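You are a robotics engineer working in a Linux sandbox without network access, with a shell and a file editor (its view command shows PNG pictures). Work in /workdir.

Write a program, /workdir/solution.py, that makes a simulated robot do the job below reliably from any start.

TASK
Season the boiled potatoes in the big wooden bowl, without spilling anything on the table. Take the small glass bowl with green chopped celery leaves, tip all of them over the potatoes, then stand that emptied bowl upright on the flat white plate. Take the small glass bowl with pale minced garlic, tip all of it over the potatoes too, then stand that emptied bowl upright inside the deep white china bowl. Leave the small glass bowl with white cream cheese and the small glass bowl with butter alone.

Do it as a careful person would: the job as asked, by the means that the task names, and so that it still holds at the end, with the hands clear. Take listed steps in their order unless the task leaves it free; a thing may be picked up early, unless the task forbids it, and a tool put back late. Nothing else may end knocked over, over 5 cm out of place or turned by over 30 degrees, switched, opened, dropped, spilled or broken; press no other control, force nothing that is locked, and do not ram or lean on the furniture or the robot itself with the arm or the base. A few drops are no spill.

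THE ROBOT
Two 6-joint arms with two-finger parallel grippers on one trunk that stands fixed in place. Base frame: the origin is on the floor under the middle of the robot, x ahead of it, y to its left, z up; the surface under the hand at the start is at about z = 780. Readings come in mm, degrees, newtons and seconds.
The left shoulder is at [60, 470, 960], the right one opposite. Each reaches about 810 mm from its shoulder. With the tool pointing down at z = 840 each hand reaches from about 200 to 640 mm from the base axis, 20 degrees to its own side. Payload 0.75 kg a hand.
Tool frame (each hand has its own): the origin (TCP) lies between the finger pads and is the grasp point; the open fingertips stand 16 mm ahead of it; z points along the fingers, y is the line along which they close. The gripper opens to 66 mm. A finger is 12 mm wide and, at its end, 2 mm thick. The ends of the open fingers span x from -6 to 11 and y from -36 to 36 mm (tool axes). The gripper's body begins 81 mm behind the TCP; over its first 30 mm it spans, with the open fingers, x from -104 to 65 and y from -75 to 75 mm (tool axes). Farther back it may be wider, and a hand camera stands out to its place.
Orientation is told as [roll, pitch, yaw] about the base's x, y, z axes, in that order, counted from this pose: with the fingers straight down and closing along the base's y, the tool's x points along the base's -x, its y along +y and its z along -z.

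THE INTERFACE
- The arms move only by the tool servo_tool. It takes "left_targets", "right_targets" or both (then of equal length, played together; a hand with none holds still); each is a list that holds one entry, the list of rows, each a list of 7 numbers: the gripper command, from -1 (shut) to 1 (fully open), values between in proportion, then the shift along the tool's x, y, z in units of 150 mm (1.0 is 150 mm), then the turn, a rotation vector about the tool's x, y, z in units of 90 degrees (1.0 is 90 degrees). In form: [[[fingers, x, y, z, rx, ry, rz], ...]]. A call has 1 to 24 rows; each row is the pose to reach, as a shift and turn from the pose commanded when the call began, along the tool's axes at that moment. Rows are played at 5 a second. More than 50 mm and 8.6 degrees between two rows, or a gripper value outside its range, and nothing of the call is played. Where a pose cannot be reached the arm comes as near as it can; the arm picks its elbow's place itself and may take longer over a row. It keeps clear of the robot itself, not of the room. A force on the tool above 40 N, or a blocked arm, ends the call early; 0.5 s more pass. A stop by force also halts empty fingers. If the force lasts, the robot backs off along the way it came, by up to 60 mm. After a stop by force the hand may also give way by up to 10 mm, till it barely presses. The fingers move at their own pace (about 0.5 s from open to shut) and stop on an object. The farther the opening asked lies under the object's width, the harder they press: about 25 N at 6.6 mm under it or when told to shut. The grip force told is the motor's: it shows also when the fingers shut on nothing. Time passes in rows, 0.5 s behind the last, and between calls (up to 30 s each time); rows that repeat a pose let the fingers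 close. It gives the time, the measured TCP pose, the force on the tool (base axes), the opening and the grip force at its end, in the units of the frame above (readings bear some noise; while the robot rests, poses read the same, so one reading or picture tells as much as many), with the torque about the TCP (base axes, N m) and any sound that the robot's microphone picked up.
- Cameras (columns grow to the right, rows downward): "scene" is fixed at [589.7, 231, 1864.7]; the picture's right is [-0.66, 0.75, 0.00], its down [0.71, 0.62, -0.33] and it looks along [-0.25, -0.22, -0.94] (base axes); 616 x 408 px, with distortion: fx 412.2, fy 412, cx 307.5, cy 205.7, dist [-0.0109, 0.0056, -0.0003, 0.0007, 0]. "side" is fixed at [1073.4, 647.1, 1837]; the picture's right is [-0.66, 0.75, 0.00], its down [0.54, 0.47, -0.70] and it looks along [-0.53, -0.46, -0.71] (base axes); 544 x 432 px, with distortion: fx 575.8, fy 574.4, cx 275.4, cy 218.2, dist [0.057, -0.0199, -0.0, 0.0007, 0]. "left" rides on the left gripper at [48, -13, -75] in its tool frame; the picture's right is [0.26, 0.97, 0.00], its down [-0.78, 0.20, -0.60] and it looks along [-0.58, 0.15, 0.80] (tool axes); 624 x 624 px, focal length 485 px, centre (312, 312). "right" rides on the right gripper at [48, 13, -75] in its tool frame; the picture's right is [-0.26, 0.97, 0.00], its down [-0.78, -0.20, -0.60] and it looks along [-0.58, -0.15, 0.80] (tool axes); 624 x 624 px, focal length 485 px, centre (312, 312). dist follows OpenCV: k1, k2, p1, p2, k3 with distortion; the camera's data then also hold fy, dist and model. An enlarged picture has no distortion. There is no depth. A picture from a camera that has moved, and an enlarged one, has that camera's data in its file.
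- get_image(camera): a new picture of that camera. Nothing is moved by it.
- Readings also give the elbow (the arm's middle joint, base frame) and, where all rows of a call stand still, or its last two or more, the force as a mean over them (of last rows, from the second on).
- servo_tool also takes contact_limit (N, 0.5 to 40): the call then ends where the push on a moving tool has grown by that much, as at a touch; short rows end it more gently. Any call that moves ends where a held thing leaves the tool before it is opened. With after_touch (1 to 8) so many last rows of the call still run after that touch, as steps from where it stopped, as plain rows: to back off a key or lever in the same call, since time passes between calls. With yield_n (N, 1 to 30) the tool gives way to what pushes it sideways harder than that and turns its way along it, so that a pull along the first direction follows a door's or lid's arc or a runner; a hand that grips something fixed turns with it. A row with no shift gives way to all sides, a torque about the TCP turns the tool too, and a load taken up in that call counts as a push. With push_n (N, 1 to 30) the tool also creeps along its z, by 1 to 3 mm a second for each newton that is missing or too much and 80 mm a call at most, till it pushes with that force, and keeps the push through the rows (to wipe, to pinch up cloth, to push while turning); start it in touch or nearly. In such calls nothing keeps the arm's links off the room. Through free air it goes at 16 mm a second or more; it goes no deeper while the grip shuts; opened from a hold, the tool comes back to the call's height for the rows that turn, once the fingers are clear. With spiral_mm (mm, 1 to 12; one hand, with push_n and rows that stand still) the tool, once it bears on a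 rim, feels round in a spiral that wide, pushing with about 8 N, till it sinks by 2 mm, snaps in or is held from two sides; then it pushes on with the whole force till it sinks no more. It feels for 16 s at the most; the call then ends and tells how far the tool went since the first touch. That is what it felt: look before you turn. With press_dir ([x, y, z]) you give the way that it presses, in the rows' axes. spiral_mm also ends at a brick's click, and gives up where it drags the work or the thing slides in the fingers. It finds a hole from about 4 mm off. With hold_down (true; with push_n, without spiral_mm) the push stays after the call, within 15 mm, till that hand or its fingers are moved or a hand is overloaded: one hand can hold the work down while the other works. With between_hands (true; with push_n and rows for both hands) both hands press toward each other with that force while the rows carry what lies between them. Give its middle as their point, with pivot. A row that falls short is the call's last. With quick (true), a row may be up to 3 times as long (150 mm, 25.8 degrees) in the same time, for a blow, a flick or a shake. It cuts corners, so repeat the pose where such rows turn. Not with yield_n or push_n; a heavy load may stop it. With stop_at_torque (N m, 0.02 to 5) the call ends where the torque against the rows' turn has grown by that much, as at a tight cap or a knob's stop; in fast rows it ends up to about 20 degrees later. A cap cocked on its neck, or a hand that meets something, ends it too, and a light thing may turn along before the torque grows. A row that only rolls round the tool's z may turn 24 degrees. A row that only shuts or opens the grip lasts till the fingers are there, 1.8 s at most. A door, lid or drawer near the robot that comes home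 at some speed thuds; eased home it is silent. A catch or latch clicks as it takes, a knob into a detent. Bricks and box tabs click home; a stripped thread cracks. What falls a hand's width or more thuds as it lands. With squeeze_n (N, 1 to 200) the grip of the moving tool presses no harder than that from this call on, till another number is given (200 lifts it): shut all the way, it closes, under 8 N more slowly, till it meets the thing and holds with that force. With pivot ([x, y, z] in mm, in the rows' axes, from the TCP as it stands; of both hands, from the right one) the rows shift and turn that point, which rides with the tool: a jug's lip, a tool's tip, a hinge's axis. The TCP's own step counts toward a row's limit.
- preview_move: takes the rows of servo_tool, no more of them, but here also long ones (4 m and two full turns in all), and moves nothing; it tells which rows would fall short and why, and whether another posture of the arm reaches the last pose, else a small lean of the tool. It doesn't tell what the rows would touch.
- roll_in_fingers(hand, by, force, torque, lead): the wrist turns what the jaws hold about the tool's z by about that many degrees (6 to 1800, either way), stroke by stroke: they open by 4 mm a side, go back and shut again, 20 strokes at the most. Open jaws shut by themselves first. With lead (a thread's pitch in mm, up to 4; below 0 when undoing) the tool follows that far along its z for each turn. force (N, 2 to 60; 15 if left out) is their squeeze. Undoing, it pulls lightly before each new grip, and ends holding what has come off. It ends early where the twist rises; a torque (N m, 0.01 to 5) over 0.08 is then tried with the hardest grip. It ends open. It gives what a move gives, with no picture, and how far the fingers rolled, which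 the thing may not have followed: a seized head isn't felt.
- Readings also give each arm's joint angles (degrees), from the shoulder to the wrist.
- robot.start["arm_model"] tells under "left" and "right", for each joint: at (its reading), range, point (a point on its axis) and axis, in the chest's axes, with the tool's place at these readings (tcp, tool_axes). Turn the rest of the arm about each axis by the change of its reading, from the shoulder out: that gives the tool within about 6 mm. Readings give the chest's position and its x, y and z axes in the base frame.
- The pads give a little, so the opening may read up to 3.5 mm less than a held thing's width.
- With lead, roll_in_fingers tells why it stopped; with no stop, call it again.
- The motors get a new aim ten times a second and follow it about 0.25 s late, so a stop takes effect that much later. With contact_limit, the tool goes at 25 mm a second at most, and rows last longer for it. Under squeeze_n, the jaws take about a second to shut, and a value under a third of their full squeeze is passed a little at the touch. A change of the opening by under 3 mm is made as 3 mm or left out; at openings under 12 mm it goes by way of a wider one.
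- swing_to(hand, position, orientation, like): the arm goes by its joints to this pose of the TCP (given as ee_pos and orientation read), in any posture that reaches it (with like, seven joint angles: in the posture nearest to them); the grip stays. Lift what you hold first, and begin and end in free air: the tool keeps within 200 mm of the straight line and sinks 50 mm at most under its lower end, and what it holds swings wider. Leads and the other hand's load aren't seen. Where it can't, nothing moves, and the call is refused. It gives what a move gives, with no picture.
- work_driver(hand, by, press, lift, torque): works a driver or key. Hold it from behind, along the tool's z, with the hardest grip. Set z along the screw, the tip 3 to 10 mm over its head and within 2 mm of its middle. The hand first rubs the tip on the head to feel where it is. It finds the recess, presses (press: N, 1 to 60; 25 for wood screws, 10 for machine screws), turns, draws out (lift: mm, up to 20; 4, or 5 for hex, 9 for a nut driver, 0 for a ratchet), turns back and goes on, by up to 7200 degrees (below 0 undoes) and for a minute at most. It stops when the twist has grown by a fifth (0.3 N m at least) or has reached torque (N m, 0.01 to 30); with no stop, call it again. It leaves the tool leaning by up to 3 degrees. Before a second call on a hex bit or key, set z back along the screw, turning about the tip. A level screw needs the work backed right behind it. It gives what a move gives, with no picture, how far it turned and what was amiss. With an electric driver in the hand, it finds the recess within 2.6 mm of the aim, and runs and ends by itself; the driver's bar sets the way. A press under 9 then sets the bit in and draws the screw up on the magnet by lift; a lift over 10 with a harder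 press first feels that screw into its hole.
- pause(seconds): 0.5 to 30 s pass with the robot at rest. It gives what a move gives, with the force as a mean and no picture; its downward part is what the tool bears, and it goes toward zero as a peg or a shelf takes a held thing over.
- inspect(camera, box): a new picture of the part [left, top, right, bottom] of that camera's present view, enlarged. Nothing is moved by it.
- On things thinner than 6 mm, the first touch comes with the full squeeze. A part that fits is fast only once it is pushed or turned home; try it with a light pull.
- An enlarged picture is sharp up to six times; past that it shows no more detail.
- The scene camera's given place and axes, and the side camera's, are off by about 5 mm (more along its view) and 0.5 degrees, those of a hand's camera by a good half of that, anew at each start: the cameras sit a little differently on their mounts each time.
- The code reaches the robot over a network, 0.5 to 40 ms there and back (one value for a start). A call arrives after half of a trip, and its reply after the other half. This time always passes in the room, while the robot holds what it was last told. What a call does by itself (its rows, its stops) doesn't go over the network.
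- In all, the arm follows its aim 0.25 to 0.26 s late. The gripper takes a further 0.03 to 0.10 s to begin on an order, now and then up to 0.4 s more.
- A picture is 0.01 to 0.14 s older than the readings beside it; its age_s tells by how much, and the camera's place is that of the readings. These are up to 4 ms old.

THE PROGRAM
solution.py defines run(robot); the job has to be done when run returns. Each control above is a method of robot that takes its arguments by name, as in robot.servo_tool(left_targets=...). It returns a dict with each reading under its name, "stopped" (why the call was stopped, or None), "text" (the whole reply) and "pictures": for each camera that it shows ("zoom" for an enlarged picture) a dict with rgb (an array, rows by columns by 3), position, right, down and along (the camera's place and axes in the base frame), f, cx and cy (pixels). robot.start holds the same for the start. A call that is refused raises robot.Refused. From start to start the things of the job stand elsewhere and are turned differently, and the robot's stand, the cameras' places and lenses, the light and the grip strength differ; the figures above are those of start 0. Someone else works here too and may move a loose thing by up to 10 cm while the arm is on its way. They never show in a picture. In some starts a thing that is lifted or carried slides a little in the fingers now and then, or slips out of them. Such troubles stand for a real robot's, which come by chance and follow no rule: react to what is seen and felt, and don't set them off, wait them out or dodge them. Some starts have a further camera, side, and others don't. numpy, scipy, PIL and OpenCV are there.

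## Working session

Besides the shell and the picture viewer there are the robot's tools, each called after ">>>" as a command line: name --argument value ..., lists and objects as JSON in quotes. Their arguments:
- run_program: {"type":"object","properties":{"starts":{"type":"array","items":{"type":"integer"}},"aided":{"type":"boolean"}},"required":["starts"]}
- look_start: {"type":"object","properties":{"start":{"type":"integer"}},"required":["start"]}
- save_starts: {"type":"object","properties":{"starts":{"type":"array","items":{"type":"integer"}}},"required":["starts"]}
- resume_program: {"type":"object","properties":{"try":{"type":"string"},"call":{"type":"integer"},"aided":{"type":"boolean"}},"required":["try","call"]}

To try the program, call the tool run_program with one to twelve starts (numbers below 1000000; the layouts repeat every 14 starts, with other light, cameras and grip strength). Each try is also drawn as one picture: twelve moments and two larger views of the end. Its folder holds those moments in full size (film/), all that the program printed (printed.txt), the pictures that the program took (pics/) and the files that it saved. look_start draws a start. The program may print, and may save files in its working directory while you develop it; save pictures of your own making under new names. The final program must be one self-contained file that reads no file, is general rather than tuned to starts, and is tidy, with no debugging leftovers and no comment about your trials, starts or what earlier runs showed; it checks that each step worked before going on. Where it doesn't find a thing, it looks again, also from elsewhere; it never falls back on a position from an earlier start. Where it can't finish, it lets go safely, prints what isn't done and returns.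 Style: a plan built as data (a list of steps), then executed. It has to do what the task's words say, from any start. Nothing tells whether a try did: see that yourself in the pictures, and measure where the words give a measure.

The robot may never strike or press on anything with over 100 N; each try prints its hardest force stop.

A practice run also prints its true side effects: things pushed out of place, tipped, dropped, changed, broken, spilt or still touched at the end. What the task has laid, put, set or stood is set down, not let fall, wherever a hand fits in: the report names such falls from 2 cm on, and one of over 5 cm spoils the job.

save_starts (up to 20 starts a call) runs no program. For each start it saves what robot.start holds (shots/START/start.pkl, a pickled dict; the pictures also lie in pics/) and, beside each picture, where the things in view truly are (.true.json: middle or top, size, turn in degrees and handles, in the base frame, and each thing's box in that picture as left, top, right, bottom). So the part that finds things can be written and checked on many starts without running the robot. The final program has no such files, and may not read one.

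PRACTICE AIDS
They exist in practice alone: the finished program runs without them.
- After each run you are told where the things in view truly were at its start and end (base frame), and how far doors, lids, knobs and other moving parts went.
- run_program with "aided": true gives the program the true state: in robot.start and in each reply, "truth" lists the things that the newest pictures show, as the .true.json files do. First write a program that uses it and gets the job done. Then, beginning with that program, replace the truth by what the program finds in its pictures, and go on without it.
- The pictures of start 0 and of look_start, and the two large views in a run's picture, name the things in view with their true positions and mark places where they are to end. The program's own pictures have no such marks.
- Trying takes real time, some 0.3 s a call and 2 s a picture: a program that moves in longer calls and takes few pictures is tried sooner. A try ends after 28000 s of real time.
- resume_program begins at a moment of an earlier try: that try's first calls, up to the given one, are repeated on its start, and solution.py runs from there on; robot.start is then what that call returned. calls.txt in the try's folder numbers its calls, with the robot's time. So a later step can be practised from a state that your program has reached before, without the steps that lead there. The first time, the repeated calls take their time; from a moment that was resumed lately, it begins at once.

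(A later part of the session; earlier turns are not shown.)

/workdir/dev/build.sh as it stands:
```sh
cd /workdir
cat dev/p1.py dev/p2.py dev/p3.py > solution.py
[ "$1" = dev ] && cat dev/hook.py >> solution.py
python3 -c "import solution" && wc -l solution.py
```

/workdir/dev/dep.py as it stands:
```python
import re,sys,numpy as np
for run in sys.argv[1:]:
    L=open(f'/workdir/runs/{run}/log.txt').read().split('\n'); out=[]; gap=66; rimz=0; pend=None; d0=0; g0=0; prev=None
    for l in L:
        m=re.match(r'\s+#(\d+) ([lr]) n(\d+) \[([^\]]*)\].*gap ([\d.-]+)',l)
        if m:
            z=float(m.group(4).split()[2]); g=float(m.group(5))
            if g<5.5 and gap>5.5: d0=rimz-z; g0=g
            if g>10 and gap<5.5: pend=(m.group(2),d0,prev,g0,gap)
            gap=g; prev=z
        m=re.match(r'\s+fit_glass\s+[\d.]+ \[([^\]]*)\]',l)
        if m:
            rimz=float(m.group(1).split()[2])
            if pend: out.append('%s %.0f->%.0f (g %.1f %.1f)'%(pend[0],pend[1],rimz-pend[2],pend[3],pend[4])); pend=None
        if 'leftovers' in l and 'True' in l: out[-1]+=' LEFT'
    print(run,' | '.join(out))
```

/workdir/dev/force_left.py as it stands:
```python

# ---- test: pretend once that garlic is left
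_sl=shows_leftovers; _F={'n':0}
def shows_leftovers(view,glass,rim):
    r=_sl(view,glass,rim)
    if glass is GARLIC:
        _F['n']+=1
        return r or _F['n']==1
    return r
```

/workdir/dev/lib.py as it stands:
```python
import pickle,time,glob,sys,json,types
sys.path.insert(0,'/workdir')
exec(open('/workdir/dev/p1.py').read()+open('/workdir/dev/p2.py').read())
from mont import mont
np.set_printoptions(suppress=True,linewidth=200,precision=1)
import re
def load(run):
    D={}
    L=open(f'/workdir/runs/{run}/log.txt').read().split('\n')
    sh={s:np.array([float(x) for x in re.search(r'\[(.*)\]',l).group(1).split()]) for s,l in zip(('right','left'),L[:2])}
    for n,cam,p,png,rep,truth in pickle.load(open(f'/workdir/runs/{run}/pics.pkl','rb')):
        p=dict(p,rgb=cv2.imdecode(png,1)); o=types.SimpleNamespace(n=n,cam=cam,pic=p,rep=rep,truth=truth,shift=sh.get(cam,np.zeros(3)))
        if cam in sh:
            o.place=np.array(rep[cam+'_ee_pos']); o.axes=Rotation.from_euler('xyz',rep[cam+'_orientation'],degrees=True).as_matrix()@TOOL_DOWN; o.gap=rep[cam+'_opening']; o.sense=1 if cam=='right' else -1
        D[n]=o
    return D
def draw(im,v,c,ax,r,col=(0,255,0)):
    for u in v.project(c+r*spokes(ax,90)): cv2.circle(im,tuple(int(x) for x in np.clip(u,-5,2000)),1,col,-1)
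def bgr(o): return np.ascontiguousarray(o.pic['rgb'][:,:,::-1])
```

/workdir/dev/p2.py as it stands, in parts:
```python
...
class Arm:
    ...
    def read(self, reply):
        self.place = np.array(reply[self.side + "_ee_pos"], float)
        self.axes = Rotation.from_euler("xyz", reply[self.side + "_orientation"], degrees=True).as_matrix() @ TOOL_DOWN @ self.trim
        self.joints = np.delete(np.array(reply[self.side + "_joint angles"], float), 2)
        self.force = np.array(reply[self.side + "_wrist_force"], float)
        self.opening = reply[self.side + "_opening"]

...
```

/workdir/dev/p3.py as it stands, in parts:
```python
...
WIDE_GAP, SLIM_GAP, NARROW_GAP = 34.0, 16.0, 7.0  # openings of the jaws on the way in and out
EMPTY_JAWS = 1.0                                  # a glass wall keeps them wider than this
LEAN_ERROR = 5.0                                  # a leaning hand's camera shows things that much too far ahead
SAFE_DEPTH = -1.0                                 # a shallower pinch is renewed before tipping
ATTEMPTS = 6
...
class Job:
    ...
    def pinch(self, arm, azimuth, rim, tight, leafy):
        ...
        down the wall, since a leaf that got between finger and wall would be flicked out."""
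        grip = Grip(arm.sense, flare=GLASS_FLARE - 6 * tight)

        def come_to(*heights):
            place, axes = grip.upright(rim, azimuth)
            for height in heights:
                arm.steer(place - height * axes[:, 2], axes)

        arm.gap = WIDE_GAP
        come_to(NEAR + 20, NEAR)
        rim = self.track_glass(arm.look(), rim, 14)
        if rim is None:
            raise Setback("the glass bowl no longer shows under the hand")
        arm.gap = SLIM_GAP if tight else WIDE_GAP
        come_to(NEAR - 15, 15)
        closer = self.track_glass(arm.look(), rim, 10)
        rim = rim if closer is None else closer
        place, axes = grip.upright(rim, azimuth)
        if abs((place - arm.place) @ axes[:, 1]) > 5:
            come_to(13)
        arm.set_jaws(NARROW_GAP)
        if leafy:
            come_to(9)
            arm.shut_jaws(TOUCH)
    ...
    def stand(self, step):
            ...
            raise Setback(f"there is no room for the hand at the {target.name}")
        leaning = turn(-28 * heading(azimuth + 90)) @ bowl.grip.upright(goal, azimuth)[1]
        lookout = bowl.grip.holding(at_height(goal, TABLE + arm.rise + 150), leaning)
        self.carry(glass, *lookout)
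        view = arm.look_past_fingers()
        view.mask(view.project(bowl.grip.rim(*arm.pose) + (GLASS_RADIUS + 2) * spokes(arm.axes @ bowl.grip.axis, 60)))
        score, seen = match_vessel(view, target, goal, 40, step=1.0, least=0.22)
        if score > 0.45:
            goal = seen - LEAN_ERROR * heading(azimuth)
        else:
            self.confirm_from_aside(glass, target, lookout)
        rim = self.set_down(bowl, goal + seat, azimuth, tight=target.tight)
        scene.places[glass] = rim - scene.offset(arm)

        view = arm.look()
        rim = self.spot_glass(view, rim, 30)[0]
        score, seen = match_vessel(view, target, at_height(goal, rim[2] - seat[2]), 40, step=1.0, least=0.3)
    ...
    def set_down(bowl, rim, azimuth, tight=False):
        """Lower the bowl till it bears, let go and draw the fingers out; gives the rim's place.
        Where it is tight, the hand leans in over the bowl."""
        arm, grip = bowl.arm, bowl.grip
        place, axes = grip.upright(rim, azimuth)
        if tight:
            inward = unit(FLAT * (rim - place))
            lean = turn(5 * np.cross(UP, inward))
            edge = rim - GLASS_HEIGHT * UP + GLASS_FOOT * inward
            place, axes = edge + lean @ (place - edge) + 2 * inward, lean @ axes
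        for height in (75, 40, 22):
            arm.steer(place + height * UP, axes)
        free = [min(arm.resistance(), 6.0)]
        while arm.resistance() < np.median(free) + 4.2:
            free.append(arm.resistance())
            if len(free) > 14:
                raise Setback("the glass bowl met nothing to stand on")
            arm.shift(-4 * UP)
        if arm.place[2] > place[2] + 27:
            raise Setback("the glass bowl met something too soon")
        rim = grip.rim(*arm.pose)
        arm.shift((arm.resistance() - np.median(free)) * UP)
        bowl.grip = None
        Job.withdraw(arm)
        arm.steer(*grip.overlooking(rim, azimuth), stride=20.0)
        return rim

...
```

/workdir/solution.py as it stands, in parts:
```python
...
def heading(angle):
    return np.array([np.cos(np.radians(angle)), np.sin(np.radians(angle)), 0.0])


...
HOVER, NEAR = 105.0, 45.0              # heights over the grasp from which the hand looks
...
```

```bash
cd /workdir && R="064_start53 064_start59 064_start60 064_start61 064_start62 064_start63 064_start64 064_start65"; python3 dev/dep.py $R; python3 dev/specks.py $R; awk '/== stand stand the garlic/{f=1} f' runs/064_start60/log.txt | grep -v -E 'inspect|match_ring|match_glass' | cut -c1-260 | sed 's/glass\[[0-9]*,-[0-9]*,[0-9]*\]\/[0-9]*//; s/woode\[[^ ]* //; s/plate\[[^ ]* //; s/lag \(\[[^]]*\]\) \[[^]]*\]/lag \1/' | head -56
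```

```text
064_start53 r 1->7 (g 3.1 2.6) | l 9->8 (g 2.6 3.1) | l 9->11 (g 4.4 3.5)
064_start59 r -0->0 (g 3.4 2.6) | l 9->7 (g 3.6 3.6) | l 8->3 (g 4.7 2.7)
064_start60 r 0->-10 (g 3.4 3.1) | l 9->-2 (g 3.1 2.5)
064_start61 r 8->8 (g 3.9 3.6) | l 10->-0 (g 2.7 3.3) | l 9->-0 (g 3.3 3.3)
064_start62 r -0->6 (g 3.7 3.0) | l 10->10 (g 3.7 4.1) | l 10->11 (g 4.4 4.4)
064_start63 r -1->-2 (g 3.0 2.5) | l 9->1 (g 2.5 3.0) | l 8->5 (g 3.5 3.2)
064_start64 r -2->8 (g 2.9 2.7) | l 8->10 (g 2.9 3.2) | l 9->12 (g 4.0 4.0)
064_start65 r 8->6 (g 3.6 2.7) | l 9->10 (g 3.8 4.6) | l 9->10 (g 4.0 3.6)
064_start53 []
064_start59 []
064_start60 []
064_start61 []
064_start62 []
064_start63 []
064_start64 []
064_start65 []
== stand stand the garlic bowl in the china bowl
    choose_azimuth  93.12
  #72 l n15 [273.7 309.5 929.8] lag [ 0.2 -3.   5.3] F [ 1.2 -1.2  5.6] gap 2.5 q [ 59.  -4. 127. -32.  73. -19.] res 5.0 t 136
  #73 PIC get_image left  glass[321,324,922]/27 servi[307,306,814]/0
    match_vessel china bowl guess [312.4 313.1 848.6] 0.78 [289.4 299.1 848.6]
  #74 l n4 [256.4 291.5 896.7] lag [ 0.5 -2.  -2.1] F [  7.2 -11.8  -2.4] gap 2.5 q [ 51. -13. 139. -17.  47. -25.] res -2.0 t 137
  #75 l n3 [256.2 288.6 877. ] lag [ 0.6 -3.9  5.9] F [ 0.2 -1.4  8.3] gap 2.5 q [ 51. -11. 142. -18.  39. -22.] res 6.4 t 138
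  #76 l n3 [257.6 290.2 851.4] lag [ 2.  -4.2  6.2] F [ 1.4 -1.7  6.4] gap 2.5 q [ 51.  -6. 144. -21.  34. -19.] res 5.8 t 140
  #77 l n1 [257.8 291.1 847.2] lag [ 2.2 -3.3  6. ] F [ 1.3 -0.7  7. ] gap 2.5 q [ 51.  -6. 144. -22.  33. -18.] res 5.9 t 140
  #78 l n1 [257.9 291.1 842.6] lag [ 2.3 -3.3  5.4] F [ 1.1 -2.4  7.3] gap 2.5 q [ 51.  -5. 144. -23.  32. -17.] res 5.7 t 141
  #79 l n1 [258.1 291.2 839.4] lag [ 2.5 -3.2  6.2] F [ 1.2 -0.7  7.2] gap 2.5 q [ 51.  -4. 144. -23.  32. -17.] res 6.1 t 142
  #80 l n1 [258.7 290.8 836.6] lag [ 3.1 -3.6  7.4] F [ 0.3 -2.9  9. ] gap 2.5 q [ 51.  -3. 145. -24.  30. -16.] res 7.5 t 143
  #81 l n1 [258.8 290.7 831.7] lag [ 3.2 -3.7  6.5] F [ 1.1 -2.2  8.3] gap 2.5 q [ 51.  -2. 145. -25.  29. -15.] res 6.7 t 143
  #82 l n1 [259.8 289.9 829.6] lag [ 4.2 -4.5  8.4] F [ 0.5 -1.8 15.2] gap 2.5 q [ 51.  -2. 145. -26.  28. -14.] res 10.5 t 144
  #83 l n1 [259.  290.7 829.4] lag [ 3.4 -3.7  3.6] F [ 3.7 -0.3 -0.7] gap 2.5 q [ 51.  -2. 145. -25.  29. -14.] res 1.5 t 145
  #84 l n4 [258.6 291.1 829.3] lag [ 3.  -3.3  3.5] F [ 2.3 -2.2  0.2] gap 15.4 q [ 51.  -2. 145. -25.  29. -14.] res 1.8 t 146
  #85 l n8 [239.3 294.7 893.8] lag [ 0.1  0.8 -5.2] F [  2.2   0.9 -11.4] gap 15.4 q [ 54. -15. 141. -16.  47. -22.] res -7.4 t 149
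  #86 l n3 [257.9 317.2 935.1] lag [-1.6 -1.  -7.3] F [ -0.3  -1.3 -10.2] gap 66.1 q [ 50. -24. 141. -19.  52. -27.] res -7.9 t 150
  #87 PIC get_image left  glass[302,297,809]/0 servi[305,302,814]/0
    fit_glass  0.82 [288.  291.5 827. ] ax[3.2 0.9]
    match_vessel china bowl guess [289.6 294.1 845. ] 0.70 [290.6 298.1 845. ]
    shows_leftovers  False
!! Setback('something is left in the garlic bowl')
== recover 
== take take the garlic bowl
  #89 l n32 [ 388.9  659.7 1101.7] lag [-0.9 -0.9 -4.3] F [-13.8  -8.4 -10.4] gap 66.1 q [-30.   5.  76.   1.  99.  59.] res -6.5 t 158
  #90 PIC get_image scene  glass[302,297,809]/0 servi[305,302,814]/0
    match_vessel wooden bowl guess [480.  20. 864.] 0.91 [479.   1. 864.]
    match_vessel milk jug guess [479.   1. 821.] 0.73 [655. 147. 821.]
    match_vessel white plate guess [480.  20. 799.] 0.80 [ 349. -241.  799.]
    match_vessel china bowl guess [480.  20. 847.] 0.90 [304. 302. 847.]
  #91 PIC get_image scene  glass[302,297,809]/0 servi[305,302,814]/0
    choose_azimuth  95.43
  #94 l n33 [265.2 323.8 935.8] lag [ 1.1 -1.1  1.7] F [ 7.  -6.8  2. ] gap 66.1 q [ 47. -24. 140. -20.  52. -26.] res 1.7 t 167
  #95 PIC get_image left  glass[302,297,809]/0 servi[305,302,814]/0
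    fit_glass  0.79 [287.5 290.7 827.4] ax[3.2 1. ]
  #96 l n6 [241.  288.1 884.3] lag [-0.4  1.2  3.8] F [-1.9  5.8  3.8] gap 33.9 q [ 52. -13. 141. -12.  45. -25.] res 3.5 t 169
  #97 l n2 [245.9 281.2 867.9] lag [-0.8 -3.8  9.2] F [-7.  -0.6 21.1] gap 34.7 q [ 51.  -9. 141. -12.  40. -24.] res 13.4 t 170
  #98 PIC get_image left  glass[302,297,809]/1 servi[305,303,815]/1
    fit_glass  0.52 [296.8 291.8 828.7] ax[-1.8  0.6]
  #99 l n2 [253.4 285.6 846.6] lag [ 0.3 -3.7  7.4] F [-2.1 -4.3 10.9] gap 16.2 q [ 49.  -4. 141. -13.  36. -24.] res 8.3 t 171
  #100 l n2 [255.9 285.5 832. ] lag [ 1.  -4.   5.8] F [-0.3 -3.2  8.4] gap 15.7 q [ 49.  -1. 142. -15.  33. -23.] res 6.4 t 172
  #101 PIC get_image left  glass[325,301,819]/36 servi[327,305,827]/36
    fit_glass  0.16 [306.5 294.7 828.9] ax[-0.3  0.5]
  #102 l n1 [264.  291.8 829.3] lag [-0.4 -1.1  3.2] F [-5.2  3.2  5.3] gap 15.7 q [ 47.  -0. 142. -15.  32. -25.] res 3.8 t 173
  #103 l n4 [264.5 291.7 829. ] lag [ 0.1 -1.2  2.9] F [-5.9  4.2  4.5] gap 7.3 q [ 47.  -0. 142. -15.  32. -25.] res 3.3 t 174
  #104 l n1 [265.8 289.5 825.3] lag [-0.7 -0.6  3.2] F [-9.1  7.8  5.8] gap 7.3 q [ 47.   1. 142. -15.  31. -26.] res 4.0 t 175
  #105 l n1 [267.7 288.  819.5] lag [-0.8 -1.7  3.6] F [-8.   3.3  7.9] gap 6.7 q [ 46.   2. 142. -15.  29. -25.] res 5.1 t 176
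  #106 l n7 [269.1 288.5 819. ] lag [ 0.6 -1.2  3.1] F [-6.   3.8  4.7] gap 0.0 q [ 46.   2. 142. -15.  29. -25.] res 3.5 t 178
!! Setback("the fingers didn't get the glass bowl's wall")
== recover 
  #107 l n4 [269.4 288.  819.1] lag [ 0.9 -1.7  3.2] F [-3.   2.8 -1.3] gap 15.7 q [ 46.   2. 142. -15.  29. -25.] res 1.0 t 180
  #108 l n8 [253.3 292.4 883.3] lag [-0.8  3.5 -6.2] F [  1.8   0.5 -11.3] gap 16.0 q [ 48. -11. 139. -11.  46. -28.] res -7.8 t 182
  #109 l n3 [253.4 290.9 942.7] lag [-0.7  2.  -6.8] F [ 0.2 -0.7 -9.6] gap 66.1 q [ 49. -17. 132. -10.  59. -30.] res -7.4 t 184
== check see that the celery bowl is still on the plate
  #110 l n24 [ 388.6  660.8 1102.7] lag [-1.2  0.2 -3.3] F [-13.1  -8.5 -11.1] gap 66.1 q [-31.   5.  75.   1. 100.  59.] res -6.3 t 189
```

```bash
cd /workdir && cat > dev/dep2.py <<'E'
import re,sys,numpy as np
RES=[]
for run in sys.argv[1:]:
    L=open(f'/workdir/runs/{run}/log.txt').read().split('\n'); out=[]; gap=66; cur=None; prev=None; pend=False; mode=''; rs=[]
    for l in L:
        if l.startswith('=='): mode=l.split()[1]
        m=re.match(r'\s+#(\d+) ([lr]) n(\d+) \[([^\]]*)\].*gap ([\d.-]+).*res ([\d.-]+)',l)
        if m:
            z=float(m.group(4).split()[2]); g=float(m.group(5))
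            if mode=='take' and 12<g<40: RES.append((float(m.group(6)),run,m.group(1)))
            if g>10 and gap<5.5 and cur: pend=prev
            gap=g; prev=z
        m=re.match(r'\s+grip ([\d.-]+) -> ([\d.-]+)(.*)',l)
        if m:
            if cur: out.append(cur+' regrip')
            cur='%.0f>%.0f%s'%(float(m.group(1)),float(m.group(2)),'?' if 'no' in m.group(3) else ''); pend=False
        m=re.match(r'\s+fit_glass\s+[\d.]+ \[([^\]]*)\]',l)
        if m and pend and cur:
            out.append(cur+('>%.0f'%(float(m.group(1).split()[2])-pend) if mode=='stand' else ' regrip')); pend=False; cur=None
    print(run[:3],run[9:],' | '.join(out),end=' ;  ')
print(); print(sorted(RES)[-8:],len(RES))
E
python3 dev/dep2.py $(ls runs | grep -E '^0(34|62|64)_')
```

```text
034 36 3>1>2 | 5>5?>4 ;  034 37 6>6?>-8 | 8>8>10 ;  034 38 7>-7 regrip | 7>3>6 | 8>8?>4 ;  034 39 7>1>5 | 8>4>8 ;  034 40 6>-12 regrip | 7>-3 regrip | 5>5?>0 | 7>1>2 ;  034 41 5>-7 regrip | 8>8?>7 | 6>2>1 ;  034 42 7>7?>6 | 7>7?>23 ;  034 43 6>6?>2 | 6>-6 regrip | 7>7?>0 ;  034 44 6>0>6 | 5>5?>5 ;  034 45 7>7?>3 | 6>6?>4 ;  034 46 8>-0>6 | 8>8?>1 ;  034 47 8>4>10 | 6>6?>5 ;  062 48 9>5>8 | 9>5>8 ;  062 49 9>7>8 | 9>9>9 ;  062 50 9>9>7 | 9>7>7 ;  062 51 5>5?>4 | 8>4>9 ;  062 52 8>8?>-7 | 11>9>9 ;  062 53 10>8>9 | 10>8>11 ;  062 54 10>8>11 | 6>-6 regrip | 10>6>10 ;  062 55 10>8>9 | 9>7>10 ;  062 56 8>8?>2 | 9>9?>6 ;  062 57 10>4>2 | 10>10?>6 ;  062 58 8>0>2 | 9>9?>5 ;  062 59 9>3>5 | 8>8?>4 ;  064 53 8>6>7 | 9>7>8 ;  064 59 9>1>0 | 9>7>7 ;  064 60 9>3>-10 | 9>7>-2 ;  064 61 8>2>8 | 10>10?>-0 ;  064 62 9>5>6 | 10>10?>10 ;  064 63 8>8?>-2 | 9>7>1 ;  064 64 8>4>8 | 8>8>10 ;  064 65 8>0>6 | 9>9?>10 ;  
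[(7.0, '062_start59', '177'), (7.0, '062_start59', '198'), (7.2, '034_start46', '108'), (7.3, '034_start46', '106'), (7.5, '062_start59', '199'), (8.3, '064_start60', '99'), (10.3, '062_start53', '61'), (13.4, '064_start60', '97')] 390
```

```bash
cd /workdir && python3 - <<'E'
p=open('dev/p3.py').read()
p=p.replace('''        arm.gap = WIDE_GAP
        come_to(NEAR + 20, NEAR)
''','''        arm.gap = SLIM_GAP if tight else WIDE_GAP
        come_to(NEAR + 20, NEAR)
''')
p=p.replace('''        arm.gap = SLIM_GAP if tight else WIDE_GAP
        come_to(NEAR - 15, 15)
''','''        come_to(NEAR - 15, 15)
''')
open('dev/p3.py','w').write(p)
E
grep -B3 -A4 '^  #61 ' runs/062_start53/log.txt | cut -c1-200
sh dev/build.sh dev && cat dev/force_left.py >> solution.py && python3 -c "import solution"
```

```text
    match_glass guess [585.5 359.  820.9] 0.39 [587.2 355.9 820.9]
    fit_glass  0.67 [585.4 356.4 820.7] ax[-0.6  0.3]
  #60 l n2 [542.7 380.7 841.3] lag [ 0.8 -0.4  6.4] [-0.7 -0.5 -0.1] F [-9.4  2.4  7.5] gap 33.4 q [   8.   26.   98.    8.   39. -119.] res 6.3 t 95
  #61 l n2 [550.5 375.8 831.7] lag [ 3.2 -1.5 12.6] [-1.1 -1.3  0.1] F [-4.2  1.1  9.6] gap 33.2 q [   9.   28.   97.    8.   38. -119.] res 10.3 t 96
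  #62 PIC get_image left glass[448,-194,807]/0 woode[580,50,822]/0 plate[445,-190,790]/0 glass[590,359,801]/0 servi[437,414,819]/10
    match_glass guess [585.4 356.4 820.7] 0.38 [584.5 357.9 820.7]
    fit_glass  0.45 [585.1 356.2 818.8] ax[-0.4  1. ]
  #63 l n4 [547.7 376.  823.3] lag [ 0.4 -1.3  4.2] [-0.9 -0.2 -0. ] F [-6.   0.3  3.4] gap 6.4 q [   9.   30.   97.    8.   38. -119.] res 3.5 t 98
1184 solution.py
```

>>> run_program --starts '[60,66,67,68,71,74]' --aided true

```text
start 60: the program ran to its end; ended at 250 s after 159 calls; force stops 0; side effects: none; picture: runs/065_start60/film.png
truly, at the start (base frame, mm): small glass bowl middle [500.0, -230.0, 801.0], turned -90.0 degrees; wooden bowl middle [480.0, 0.0, 822.0], turned -90.0 degrees; side plate middle [345.0, -240.0, 790.0], turned -90.0 degrees; small glass bowl middle [477.0, 334.0, 801.0], turned -55.0 degrees; serving dish middle [307.0, 306.0, 814.0], turned 73.0 degrees; serving spoon middle [384.0, -4.0, 845.0], turned -134.0 degrees; potato piece middle [431.0, -3.0, 815.0], turned -97.0 degrees; potato piece middle [437.0, -60.0, 800.0], turned -90.0 degrees; potato piece middle [407.0, 11.0, 798.0], turned -89.0 degrees; potato piece middle [422.0, -20.0, 798.0], turned -93.0 degrees; potato piece middle [470.0, 45.0, 814.0], turned -86.0 degrees; potato piece middle [459.0, -40.0, 814.0], turned -89.0 degrees; potato piece middle [421.0, 25.0, 795.0], turned -89.0 degrees; potato piece middle [454.0, -75.0, 801.0], turned -92.0 degrees; potato piece middle [444.0, -38.0, 794.0], turned -98.0 degrees; potato piece middle [481.0, -61.0, 814.0], turned -83.0 degrees
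truly, at the end (base frame, mm): small glass bowl middle [349.0, -246.0, 807.0], turned -59.0 degrees; wooden bowl middle [480.0, 0.0, 822.0], turned -90.0 degrees; side plate middle [345.0, -240.0, 790.0], turned -90.0 degrees; small glass bowl middle [275.0, 290.0, 809.0], turned -16.0 degrees; serving dish middle [281.0, 296.0, 814.0], turned 59.0 degrees; teaspoon middle [570.0, 700.0, 787.0], turned -78.0 degrees; dish cloth middle [551.0, -701.0, 769.0], its own corners [[384.0, -573.0, 769.0], [421.0, -858.0, 769.0], [709.0, -825.0, 769.0], [671.0, -540.0, 770.0]], 100% lying open
Trouble: the celery bowl has slid in the fingers.
Trouble: something is left in the garlic bowl.
Trouble: the fingers didn't get the glass bowl's wall.
Not done: get the last bits out of the garlic bowl.

start 66: the program ran to its end; ended at 230 s after 146 calls; force stops 0; side effects: none; picture: runs/065_start66/film.png
truly, at the start (base frame, mm): small glass bowl middle [600.0, -230.0, 801.0], turned -90.0 degrees; wooden bowl middle [580.0, 0.0, 822.0], turned -90.0 degrees; side plate middle [426.0, -287.0, 790.0], turned -102.0 degrees; small glass bowl middle [584.0, 313.0, 801.0], turned 74.0 degrees; serving dish middle [417.0, 321.0, 814.0], turned 1.0 degrees; serving spoon middle [484.0, -4.0, 845.0], turned -134.0 degrees; potato piece middle [507.0, 11.0, 798.0], turned -89.0 degrees; potato piece middle [521.0, 25.0, 795.0], turned -89.0 degrees; potato piece middle [531.0, -2.0, 815.0], turned -97.0 degrees; potato piece middle [523.0, -19.0, 798.0], turned -93.0 degrees; potato piece middle [532.0, 5.0, 796.0], turned -92.0 degrees; potato piece middle [570.0, 45.0, 814.0], turned -86.0 degrees; potato piece middle [552.0, 24.0, 797.0],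 turned -91.0 degrees; potato piece middle [563.0, 0.0, 811.0], turned -85.0 degrees; potato piece middle [548.0, -21.0, 794.0], turned -89.0 degrees; potato piece middle [559.0, -40.0, 814.0], turned -89.0 degrees
truly, at the end (base frame, mm): small glass bowl middle [417.0, -289.0, 807.0], turned -78.0 degrees; wooden bowl middle [580.0, 0.0, 822.0], turned -90.0 degrees; side plate middle [426.0, -287.0, 790.0], turned -102.0 degrees; small glass bowl middle [415.0, 322.0, 809.0], turned 73.0 degrees; serving dish middle [410.0, 327.0, 814.0], turned 4.0 degrees; teaspoon middle [670.0, 700.0, 787.0], turned -78.0 degrees; dish cloth middle [651.0, -701.0, 769.0], its own corners [[484.0, -573.0, 769.0], [521.0, -857.0, 769.0], [809.0, -825.0, 769.0], [771.0, -540.0, 770.0]], 100% lying open
truly, parts that move: kitchen scale tare button slides from 0 (shut) to 2 (open) mm: -0 at the start, -0 to -0 on the way, -0 at the end
Trouble: something is left in the garlic bowl.
Both bowls are emptied over the potatoes and stand in their places.

start 67: the program ran to its end; ended at 238 s after 149 calls; force stops 0; side effects: none; picture: runs/065_start67/film.png
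truly, at the start (base frame, mm): small glass bowl middle [600.0, -180.0, 801.0], turned -90.0 degrees; wooden bowl middle [580.0, 50.0, 822.0], turned -90.0 degrees; side plate middle [445.0, -190.0, 790.0], turned -90.0 degrees; small glass bowl middle [590.0, 359.0, 801.0], turned -176.0 degrees; serving dish middle [428.0, 317.0, 814.0], turned -56.0 degrees; serving spoon middle [484.0, 46.0, 845.0], turned -134.0 degrees; potato piece middle [507.0, 61.0, 798.0], turned -89.0 degrees; potato piece middle [521.0, 75.0, 795.0], turned -89.0 degrees; potato piece middle [531.0, 48.0, 815.0], turned -97.0 degrees; potato piece middle [570.0, 95.0, 814.0], turned -86.0 degrees; potato piece middle [523.0, 31.0, 798.0], turned -93.0 degrees; potato piece middle [552.0, 74.0, 797.0], turned -91.0 degrees; potato piece middle [563.0, 50.0, 811.0], turned -85.0 degrees; dish cloth middle [651.0, -651.0, 769.0], its own corners [[484.0, -523.0, 769.0], [521.0, -807.0, 769.0], [809.0, -775.0, 769.0], [771.0, -490.0, 770.0]], 100% lying open; potato piece middle [584.0, 72.0, 809.0], turned -97.0 degrees; potato piece middle [548.0, 29.0, 794.0], turned -89.0 degrees
truly, at the end (base frame, mm): small glass bowl middle [445.0, -197.0, 807.0], turned -79.0 degrees; wooden bowl middle [580.0, 50.0, 822.0], turned -90.0 degrees; side plate middle [445.0, -190.0, 790.0], turned -90.0 degrees; small glass bowl middle [409.0, 315.0, 809.0], turned 162.0 degrees; serving dish middle [411.0, 323.0, 814.0], turned -57.0 degrees; dish cloth middle [651.0, -651.0, 769.0], its own corners [[484.0, -523.0, 769.0], [521.0, -807.0, 769.0], [809.0, -775.0, 769.0], [771.0, -490.0, 770.0]], 100% lying open; teaspoon middle [670.0, 750.0, 787.0], turned -78.0 degrees
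truly, parts that move: kitchen scale tare button slides from 0 (shut) to 2 (open) mm: -0 at the start, -0 to -0 on the way, -0 at the end
Trouble: something is left in the garlic bowl.
Both bowls are emptied over the potatoes and stand in their places.

start 68: the program ran to its end; ended at 236 s after 149 calls; force stops 0; side effects: none; picture: runs/065_start68/film.png
truly, at the start (base frame, mm): small glass bowl middle [550.0, -230.0, 801.0], turned -90.0 degrees; wooden bowl middle [530.0, 0.0, 822.0], turned -90.0 degrees; side plate middle [395.0, -240.0, 790.0], turned -90.0 degrees; small glass bowl middle [540.0, 230.0, 801.0], turned -90.0 degrees; serving dish middle [402.0, 280.0, 814.0], turned -89.0 degrees; serving spoon middle [434.0, -4.0, 845.0], turned -134.0 degrees; potato piece middle [457.0, 11.0, 798.0], turned -89.0 degrees; potato piece middle [481.0, -3.0, 815.0], turned -97.0 degrees; potato piece middle [472.0, -20.0, 798.0], turned -93.0 degrees; potato piece middle [487.0, -60.0, 800.0], turned -90.0 degrees; potato piece middle [509.0, -40.0, 814.0], turned -89.0 degrees; potato piece middle [504.0, -75.0, 801.0], turned -92.0 degrees; potato piece middle [494.0, -38.0, 794.0], turned -98.0 degrees; potato piece middle [482.0, 5.0, 796.0], turned -92.0 degrees; potato piece middle [471.0, 25.0, 795.0], turned -89.0 degrees; potato piece middle [498.0, -22.0, 794.0], turned -89.0 degrees
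truly, at the end (base frame, mm): small glass bowl middle [388.0, -244.0, 807.0], turned -62.0 degrees; wooden bowl middle [530.0, 0.0, 822.0], turned -90.0 degrees; side plate middle [395.0, -240.0, 790.0], turned -90.0 degrees; small glass bowl middle [379.0, 290.0, 809.0], turned -74.0 degrees; serving dish middle [381.0, 295.0, 814.0], turned -91.0 degrees; dish cloth middle [601.0, -701.0, 769.0], its own corners [[434.0, -573.0, 769.0], [471.0, -858.0, 769.0], [759.0, -825.0, 769.0], [721.0, -540.0, 770.0]], 100% lying open; teaspoon middle [620.0, 700.0, 787.0], turned -78.0 degrees
truly, parts that move: kitchen scale tare button slides from 0 (shut) to 2 (open) mm: -0 at the start, -0 to -0 on the way, -0 at the end; salt spout flap turns from 0 (shut) to 55 (open) degrees: -0 at the start, -0 to -0 on the way, -0 at the end
Trouble: something is left in the garlic bowl.
Both bowls are emptied over the potatoes and stand in their places.

start 71: the program ran to its end; ended at 232 s after 142 calls; force stops 0; side effects: none; picture: runs/065_start71/film.png
truly, at the start (base frame, mm): small glass bowl middle [500.0, -230.0, 801.0], turned -90.0 degrees; wooden bowl middle [480.0, 0.0, 822.0], turned -90.0 degrees; side plate middle [345.0, -240.0, 790.0], turned -90.0 degrees; small glass bowl middle [490.0, 230.0, 801.0], turned -90.0 degrees; serving dish middle [330.0, 312.0, 814.0], turned -25.0 degrees; serving spoon middle [384.0, -4.0, 845.0], turned -134.0 degrees; potato piece middle [407.0, 11.0, 798.0], turned -89.0 degrees; potato piece middle [431.0, -2.0, 815.0], turned -97.0 degrees; potato piece middle [421.0, 25.0, 795.0], turned -89.0 degrees; potato piece middle [437.0, -59.0, 800.0], turned -90.0 degrees; potato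 piece middle [423.0, -19.0, 798.0], turned -93.0 degrees; potato piece middle [459.0, -40.0, 814.0], turned -89.0 degrees; potato piece middle [470.0, 45.0, 814.0], turned -86.0 degrees; potato piece middle [454.0, -75.0, 801.0], turned -92.0 degrees; potato piece middle [463.0, 0.0, 811.0], turned -85.0 degrees; potato piece middle [444.0, -38.0, 794.0], turned -98.0 degrees
truly, at the end (base frame, mm): small glass bowl middle [331.0, -236.0, 807.0], turned -53.0 degrees; wooden bowl middle [480.0, 0.0, 822.0], turned -90.0 degrees; side plate middle [345.0, -240.0, 790.0], turned -90.0 degrees; small glass bowl middle [330.0, 318.0, 809.0], turned -93.0 degrees; serving dish middle [323.0, 319.0, 814.0], turned -24.0 degrees; teaspoon middle [570.0, 700.0, 787.0], turned -78.0 degrees; dish cloth middle [551.0, -701.0, 769.0], its own corners [[384.0, -573.0, 769.0], [421.0, -857.0, 769.0], [709.0, -825.0, 769.0], [671.0, -540.0, 770.0]], 100% lying open; kitchen scale tare button middle [679.0, 635.0, 799.0], slid to -0.0 (shut 0.0, open 2.0)
truly, parts that move: kitchen scale tare button slides from 0 (shut) to 2 (open) mm: -0 at the start, -0 to -0 on the way, -0 at the end; salt spout flap turns from 0 (shut) to 55 (open) degrees: -0 at the start, -0 to -0 on the way, -0 at the end
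Trouble: something is left in the garlic bowl.
Both bowls are emptied over the potatoes and stand in their places.

start 74: the program ran to its end; ended at 240 s after 143 calls; force stops 0; side effects: none; picture: runs/065_start74/film.png
truly, at the start (base frame, mm): small glass bowl middle [500.0, -230.0, 801.0], turned -90.0 degrees; wooden bowl middle [480.0, 0.0, 822.0], turned -90.0 degrees; side plate middle [345.0, -240.0, 790.0], turned -90.0 degrees; small glass bowl middle [477.0, 334.0, 801.0], turned -55.0 degrees; serving dish middle [307.0, 306.0, 814.0], turned 73.0 degrees; serving spoon middle [384.0, -4.0, 845.0], turned -134.0 degrees; potato piece middle [431.0, -2.0, 815.0], turned -97.0 degrees; potato piece middle [407.0, 11.0, 798.0], turned -89.0 degrees; potato piece middle [423.0, -19.0, 798.0], turned -93.0 degrees; potato piece middle [437.0, -59.0, 800.0], turned -90.0 degrees; potato piece middle [459.0, -40.0, 814.0], turned -89.0 degrees; potato piece middle [454.0, -75.0, 801.0], turned -92.0 degrees; potato piece middle [432.0, 5.0, 796.0], turned -92.0 degrees; potato piece middle [421.0, 25.0, 795.0], turned -89.0 degrees; potato piece middle [463.0, 0.0, 811.0], turned -85.0 degrees; potato piece middle [444.0, -38.0, 794.0], turned -98.0 degrees
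truly, at the end (base frame, mm): small glass bowl middle [351.0, -246.0, 807.0], turned -56.0 degrees; wooden bowl middle [480.0, 0.0, 822.0], turned -90.0 degrees; side plate middle [345.0, -240.0, 790.0], turned -90.0 degrees; small glass bowl middle [283.0, 298.0, 809.0], turned -12.0 degrees; serving dish middle [283.0, 300.0, 814.0], turned 64.0 degrees; teaspoon middle [570.0, 700.0, 787.0], turned -78.0 degrees; dish cloth middle [551.0, -701.0, 769.0], its own corners [[384.0, -573.0, 769.0], [421.0, -857.0, 769.0], [709.0, -825.0, 769.0], [671.0, -540.0, 770.0]], 100% lying open
truly, parts that move: salt spout flap turns from 0 (shut) to 55 (open) degrees: -0 at the start, -0 to -0 on the way, -0 at the end
Trouble: something is left in the garlic bowl.
Both bowls are emptied over the potatoes and stand in their places.
```

```bash
cd /workdir && R="065_start60 065_start66 065_start67 065_start68 065_start71 065_start74"; python3 dev/dep2.py $R; python3 dev/specks.py $R; awk '/Setback..something is left in the garlic/{f=1} f' runs/065_start60/log.txt | grep -v -E 'inspect|match_ring|match_vessel' | cut -c1-260 | sed 's/glass\[[0-9]*,-[0-9]*,[0-9]*\]\/[0-9]*//; s/woode\[[^ ]* //; s/plate\[[^ ]* //; s/lag \(\[[^]]*\]\) \[[^]]*\]/lag \1/' | head -30
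```

```text
065 60 8>-2 regrip | 4>-0>-1 | 9>7>3 ;  065 66 7>1>-0 | 10>10?>5 ;  065 67 9>7>8 | 9>7>10 ;  065 68 8>6>9 | 8>8>9 ;  065 71 10>2>7 | 8>6>6 ;  065 74 9>7>8 | 10>6>0 ;  
[(6.0, '065_start71', '105'), (6.1, '065_start60', '93'), (6.3, '065_start60', '9'), (6.5, '065_start60', '47'), (6.8, '065_start68', '109'), (7.1, '065_start60', '46'), (7.4, '065_start74', '104'), (7.7, '065_start60', '141')] 78
065_start60 []
065_start66 []
065_start67 []
065_start68 []
065_start71 []
065_start74 []
!! Setback('something is left in the garlic bowl')
== recover 
== take take the garlic bowl
  #131 l n36 [ 388.1  659.3 1101.2] lag [-1.7 -1.3 -4.8] F [-13.1  -7.8 -10. ] gap 66.1 q [-31.   5.  76.   1.  99.  59.] res -6.6 t 214
  #132 PIC get_image scene  glass[291,294,809]/0 servi[296,300,814]/0
  #133 PIC get_image scene  glass[291,294,809]/0 servi[296,300,814]/0
    choose_azimuth  93.76
  #136 l n35 [256.  322.  934.5] lag [ 1.7 -1.   0.7] F [ 6.8 -6.8  2.2] gap 66.1 q [ 50. -25. 142. -20.  52. -25.] res 1.3 t 224
  #137 PIC get_image left  glass[291,294,809]/0 servi[296,300,814]/0
    match_glass guess [293.9 298.5 830.4] 0.63 [273.9 289.5 831.4]
    fit_glass  0.83 [275.9 288.1 827.4] ax[3.2 0.8]
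  #138 l n6 [229.3 285.6 884.5] lag [0.4 0.5 3. ] F [-3.4  7.4  2.4] gap 15.7 q [ 54. -14. 142. -12.  45. -24.] res 2.5 t 226
  #139 l n2 [236.9 281.  864.1] lag [ 2.9 -2.9  4.6] F [-0.6 -2.9  7.1] gap 15.7 q [ 53.  -9. 142. -13.  40. -24.] res 5.2 t 227
  #140 PIC get_image left  glass[291,294,809]/0 servi[296,300,814]/0
    match_glass guess [281.8 289.5 828.2] 0.35 [284.1 288.8 828.2]
    fit_glass  0.51 [285.4 288.4 828. ] ax[-0.8  0.7]
  #141 l n2 [241.4 281.7 849.5] lag [ 3.5 -4.8  6.5] F [-1.  -1.7 10.6] gap 15.7 q [ 52.  -6. 143. -14.  36. -23.] res 7.7 t 228
  #142 l n2 [243.1 284.  831. ] lag [ 2.9 -4.4  4.6] F [ 1.4 -2.7  8.7] gap 15.7 q [ 52.  -2. 144. -16.  32. -21.] res 5.9 t 229
  #143 PIC get_image left  glass[287,292,812]/8 servi[291,299,818]/8
    match_glass guess [285.4 288.4 828. ] 0.22 [276.1 285.7 828. ]
    fit_glass  0.19 [275.2 284.2 829.1] ax[0.7 0.6]
  #144 l n1 [235.9 280.4 830.5] lag [ 4.9 -3.5  3. ] F [ 4.3 -2.   2.8] gap 15.4 q [ 54.  -2. 144. -16.  32. -19.] res 2.7 t 230
  #145 l n4 [234.6 280.6 830.1] lag [ 3.6 -3.3  2.6] F [ 4.9 -3.6  5.6] gap 7.3 q [ 54.  -2. 144. -16.  32. -18.] res 3.6 t 232
  #146 l n1 [234.4 279.1 828.4] lag [ 2.8 -3.8  5.8] F [-1.6  1.6 14.3] gap 8.1 q [ 54.  -2. 144. -16.  32. -18.] res 8.9 t 233
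  #147 l n1 [236.4 274.7 824.2] lag [ 2.9 -8.8 10.7] F [-7.2 -1.8 22.8] gap 9.2 q [ 54.  -1. 144. -17.  29. -18.] res 14.8 t 234
  #148 l n7 [237.1 274.4 824. ] lag [ 3.6 -9.1 10.5] F [-4.  -1.2 23.2] gap 9.0 q [ 54.  -1. 144. -17.  29. -18.] res 14.9 t 236
!! Setback("the fingers didn't get the glass bowl's wall")
== recover 
  #149 l n4 [237.6 274.4 824.5] lag [ 4.1 -9.1 11. ] F [-1.7  3.1 -0.6] gap 16.0 q [ 54.  -1. 144. -17.  29. -18.] res 5.2 t 238
  #150 l n8 [217.7 286.9 881.7] lag [-0.8  2.8 -5.3] F [  1.6   0.5 -11.4] gap 16.2 q [ 56. -13. 142. -12.  47. -22.] res -7.4 t 240
```

```bash
cd /workdir && cat > dev/aim.py <<'E'
import re,sys,numpy as np
np.set_printoptions(suppress=True,precision=1,linewidth=200)
A={'plate':[], 'servi':[]}
for run in sys.argv[1:]:
    L=open(f'/workdir/runs/{run}/log.txt').read().split('\n'); mode=None
    for l in L:
        if l.startswith('=='):
            mode=('plate' if 'celery' in l else 'servi') if l.split()[1]=='stand' else None; before=None; az=None
        if not mode: continue
        m=re.match(r'\s+choose_azimuth\s+([\d.-]+)',l)
        if m: az=np.radians(float(m.group(1)))
        if re.search(r'PIC get_image (left|right)',l):
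            t=re.search(mode+r'\[([^\]]*)\]',l)
            if not t: continue
            t=np.array(eval(t.group(1)),float)
            G=[np.array(eval(g),float) for g in re.findall(r'glass\[([^\]]*)\]',l)]
            G=[g for g in G if np.linalg.norm(g-t)<45]
            if not G: before=t; continue
            if before is None: continue
            s=1 if mode=='plate' else -1
            M=np.array([[np.cos(az),np.sin(az)],[-s*np.sin(az),s*np.cos(az)]])
            A[mode].append(np.r_[M@(G[0]-before)[:2],M@(t-before)[:2],M@(G[0]-t)[:2],np.degrees(az),int(run[9:])%14]); mode=None
for k,v in A.items():
    v=np.array(v); print(k,len(v),'aim(ahead,inward) moved(ahead,inward) rel(ahead,inward) mean',v.mean(0)[:6],'sd',v.std(0)[:6])
v=np.array(A['servi']); print(v[np.argsort(v[:,7])])
E
python3 dev/aim.py $(ls runs | grep -E '^0(62|64|65)_')
```

```text
plate 26 aim(ahead,inward) moved(ahead,inward) rel(ahead,inward) mean [-1.1 -4.5  0.   0.  -1.1 -4.5] sd [8.5 4.8 0.  0.  8.5 4.8]
servi 38 aim(ahead,inward) moved(ahead,inward) rel(ahead,inward) mean [-5.7 -2.9 -2.9 -7.  -2.8  4.1] sd [6.1 6.4 2.7 3.7 3.9 4. ]
[[ -1.    6.2   0.   -2.2  -1.    8.5  27.4   0. ]
 [  1.9  -4.7   3.9 -10.5  -2.1   5.7 100.3   1. ]
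 [  2.1 -11.5   0.1  -8.1   2.   -3.5  30.2   1. ]
 [ -2.3   6.7   0.    0.   -2.3   6.7 100.8   1. ]
 [ -2.6   3.2  -1.4  -4.   -1.2   7.2  25.    2. ]
 [ -4.2 -10.6  -3.5  -7.9  -0.7  -2.7  30.6   3. ]
 [ -5.  -13.3  -4.6 -12.   -0.4  -1.4  30.3   3. ]
 [ -0.6 -10.8  -3.   -8.7   2.4  -2.1  30.4   3. ]
 [ -9.2 -13.6  -4.5  -9.3  -4.8  -4.3  93.4   4. ]
 [ -4.9  -5.1  -2.9  -5.1  -2.   -0.   91.4   4. ]
 [-11.1 -16.6  -5.4 -11.3  -5.7  -5.3  93.2   4. ]
 [ -8.7  -5.5  -3.9  -2.2  -4.8  -3.3  93.1   4. ]
 [ -0.8   9.5   0.    0.   -0.8   9.5 113.3   5. ]
 [ -3.2   7.3   0.4  -0.9  -3.6   8.3 113.3   5. ]
 [-10.5  -2.3  -4.4  -7.8  -6.2   5.5  34.2   6. ]
 [-10.8  -0.1  -5.8  -7.5  -5.    7.5  34.1   6. ]
 [-10.8  -3.8  -5.4  -9.8  -5.4   6.   34.6   6. ]
 [  7.2   5.4   1.9  -1.2   5.4   6.6  30.5   7. ]
 [  4.3   8.4   0.    0.    4.3   8.4  30.5   7. ]
 [ 11.5  -3.6   3.3  -7.4   8.2   3.8  31.    7. ]
 [-13.   -3.5  -6.2  -9.6  -6.7   6.1  41.7   8. ]
 [-16.4  -2.6  -7.6  -8.1  -8.9   5.5  41.7   8. ]
 [-12.1  -1.4  -6.1  -8.1  -6.    6.7  41.6   8. ]
 [-10.6  -1.6  -3.1  -6.5  -7.5   4.9  30.4   9. ]
 [-12.3  -4.8  -3.9  -9.2  -8.3   4.4  30.    9. ]
 [-11.9  -3.5  -5.2  -8.9  -6.6   5.4  30.4   9. ]
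 [  0.6   4.2   0.2  -3.6   0.4   7.8  37.1  10. ]
 [ -3.6  -0.2  -2.4  -6.8  -1.2   6.6  37.2  10. ]
 [ -1.2   1.6  -2.2  -5.4   0.9   7.   37.3  10. ]
 [ -8.7  -4.6  -3.9  -9.7  -4.9   5.1  51.6  11. ]
 [-10.1  -3.8  -4.7  -9.7  -5.4   5.9  42.6  11. ]
 [-11.   -2.1  -4.5  -7.3  -6.5   5.1  37.6  11. ]
 [-11.6  -1.3  -5.2  -6.4  -6.4   5.2  37.3  11. ]
 [ -8.5  -1.   -3.9  -7.6  -4.7   6.6  42.4  11. ]
 [ -9.7  -7.1  -3.3  -7.4  -6.4   0.3  36.1  12. ]
 [ -5.5 -14.3  -5.1 -16.4  -0.4   2.2  37.4  12. ]
 [ -8.7  -8.8  -4.4 -12.   -4.3   3.3  31.1  12. ]
 [ -4.1  -1.7  -2.3  -7.3  -1.9   5.5  49.5  13. ]]
```

```bash
cd /workdir && python3 - <<'E'
p=open('dev/p3.py').read()
p=p.replace('''LEAN_ERROR = 5.0                                  # a leaning hand's camera shows things that much too far ahead
''','')
p=p.replace("goal = seen - LEAN_ERROR * heading(azimuth)","goal = seen")
p=p.replace("edge + lean @ (place - edge) + 2 * inward","edge + lean @ (place - edge) + 4 * inward")
open('dev/p3.py','w').write(p)
E
grep -n LEAN_ERROR dev/p?.py; sh dev/build.sh dev && cat dev/force_left.py >> solution.py && python3 -c "import solution"
```

```text
1183 solution.py
```

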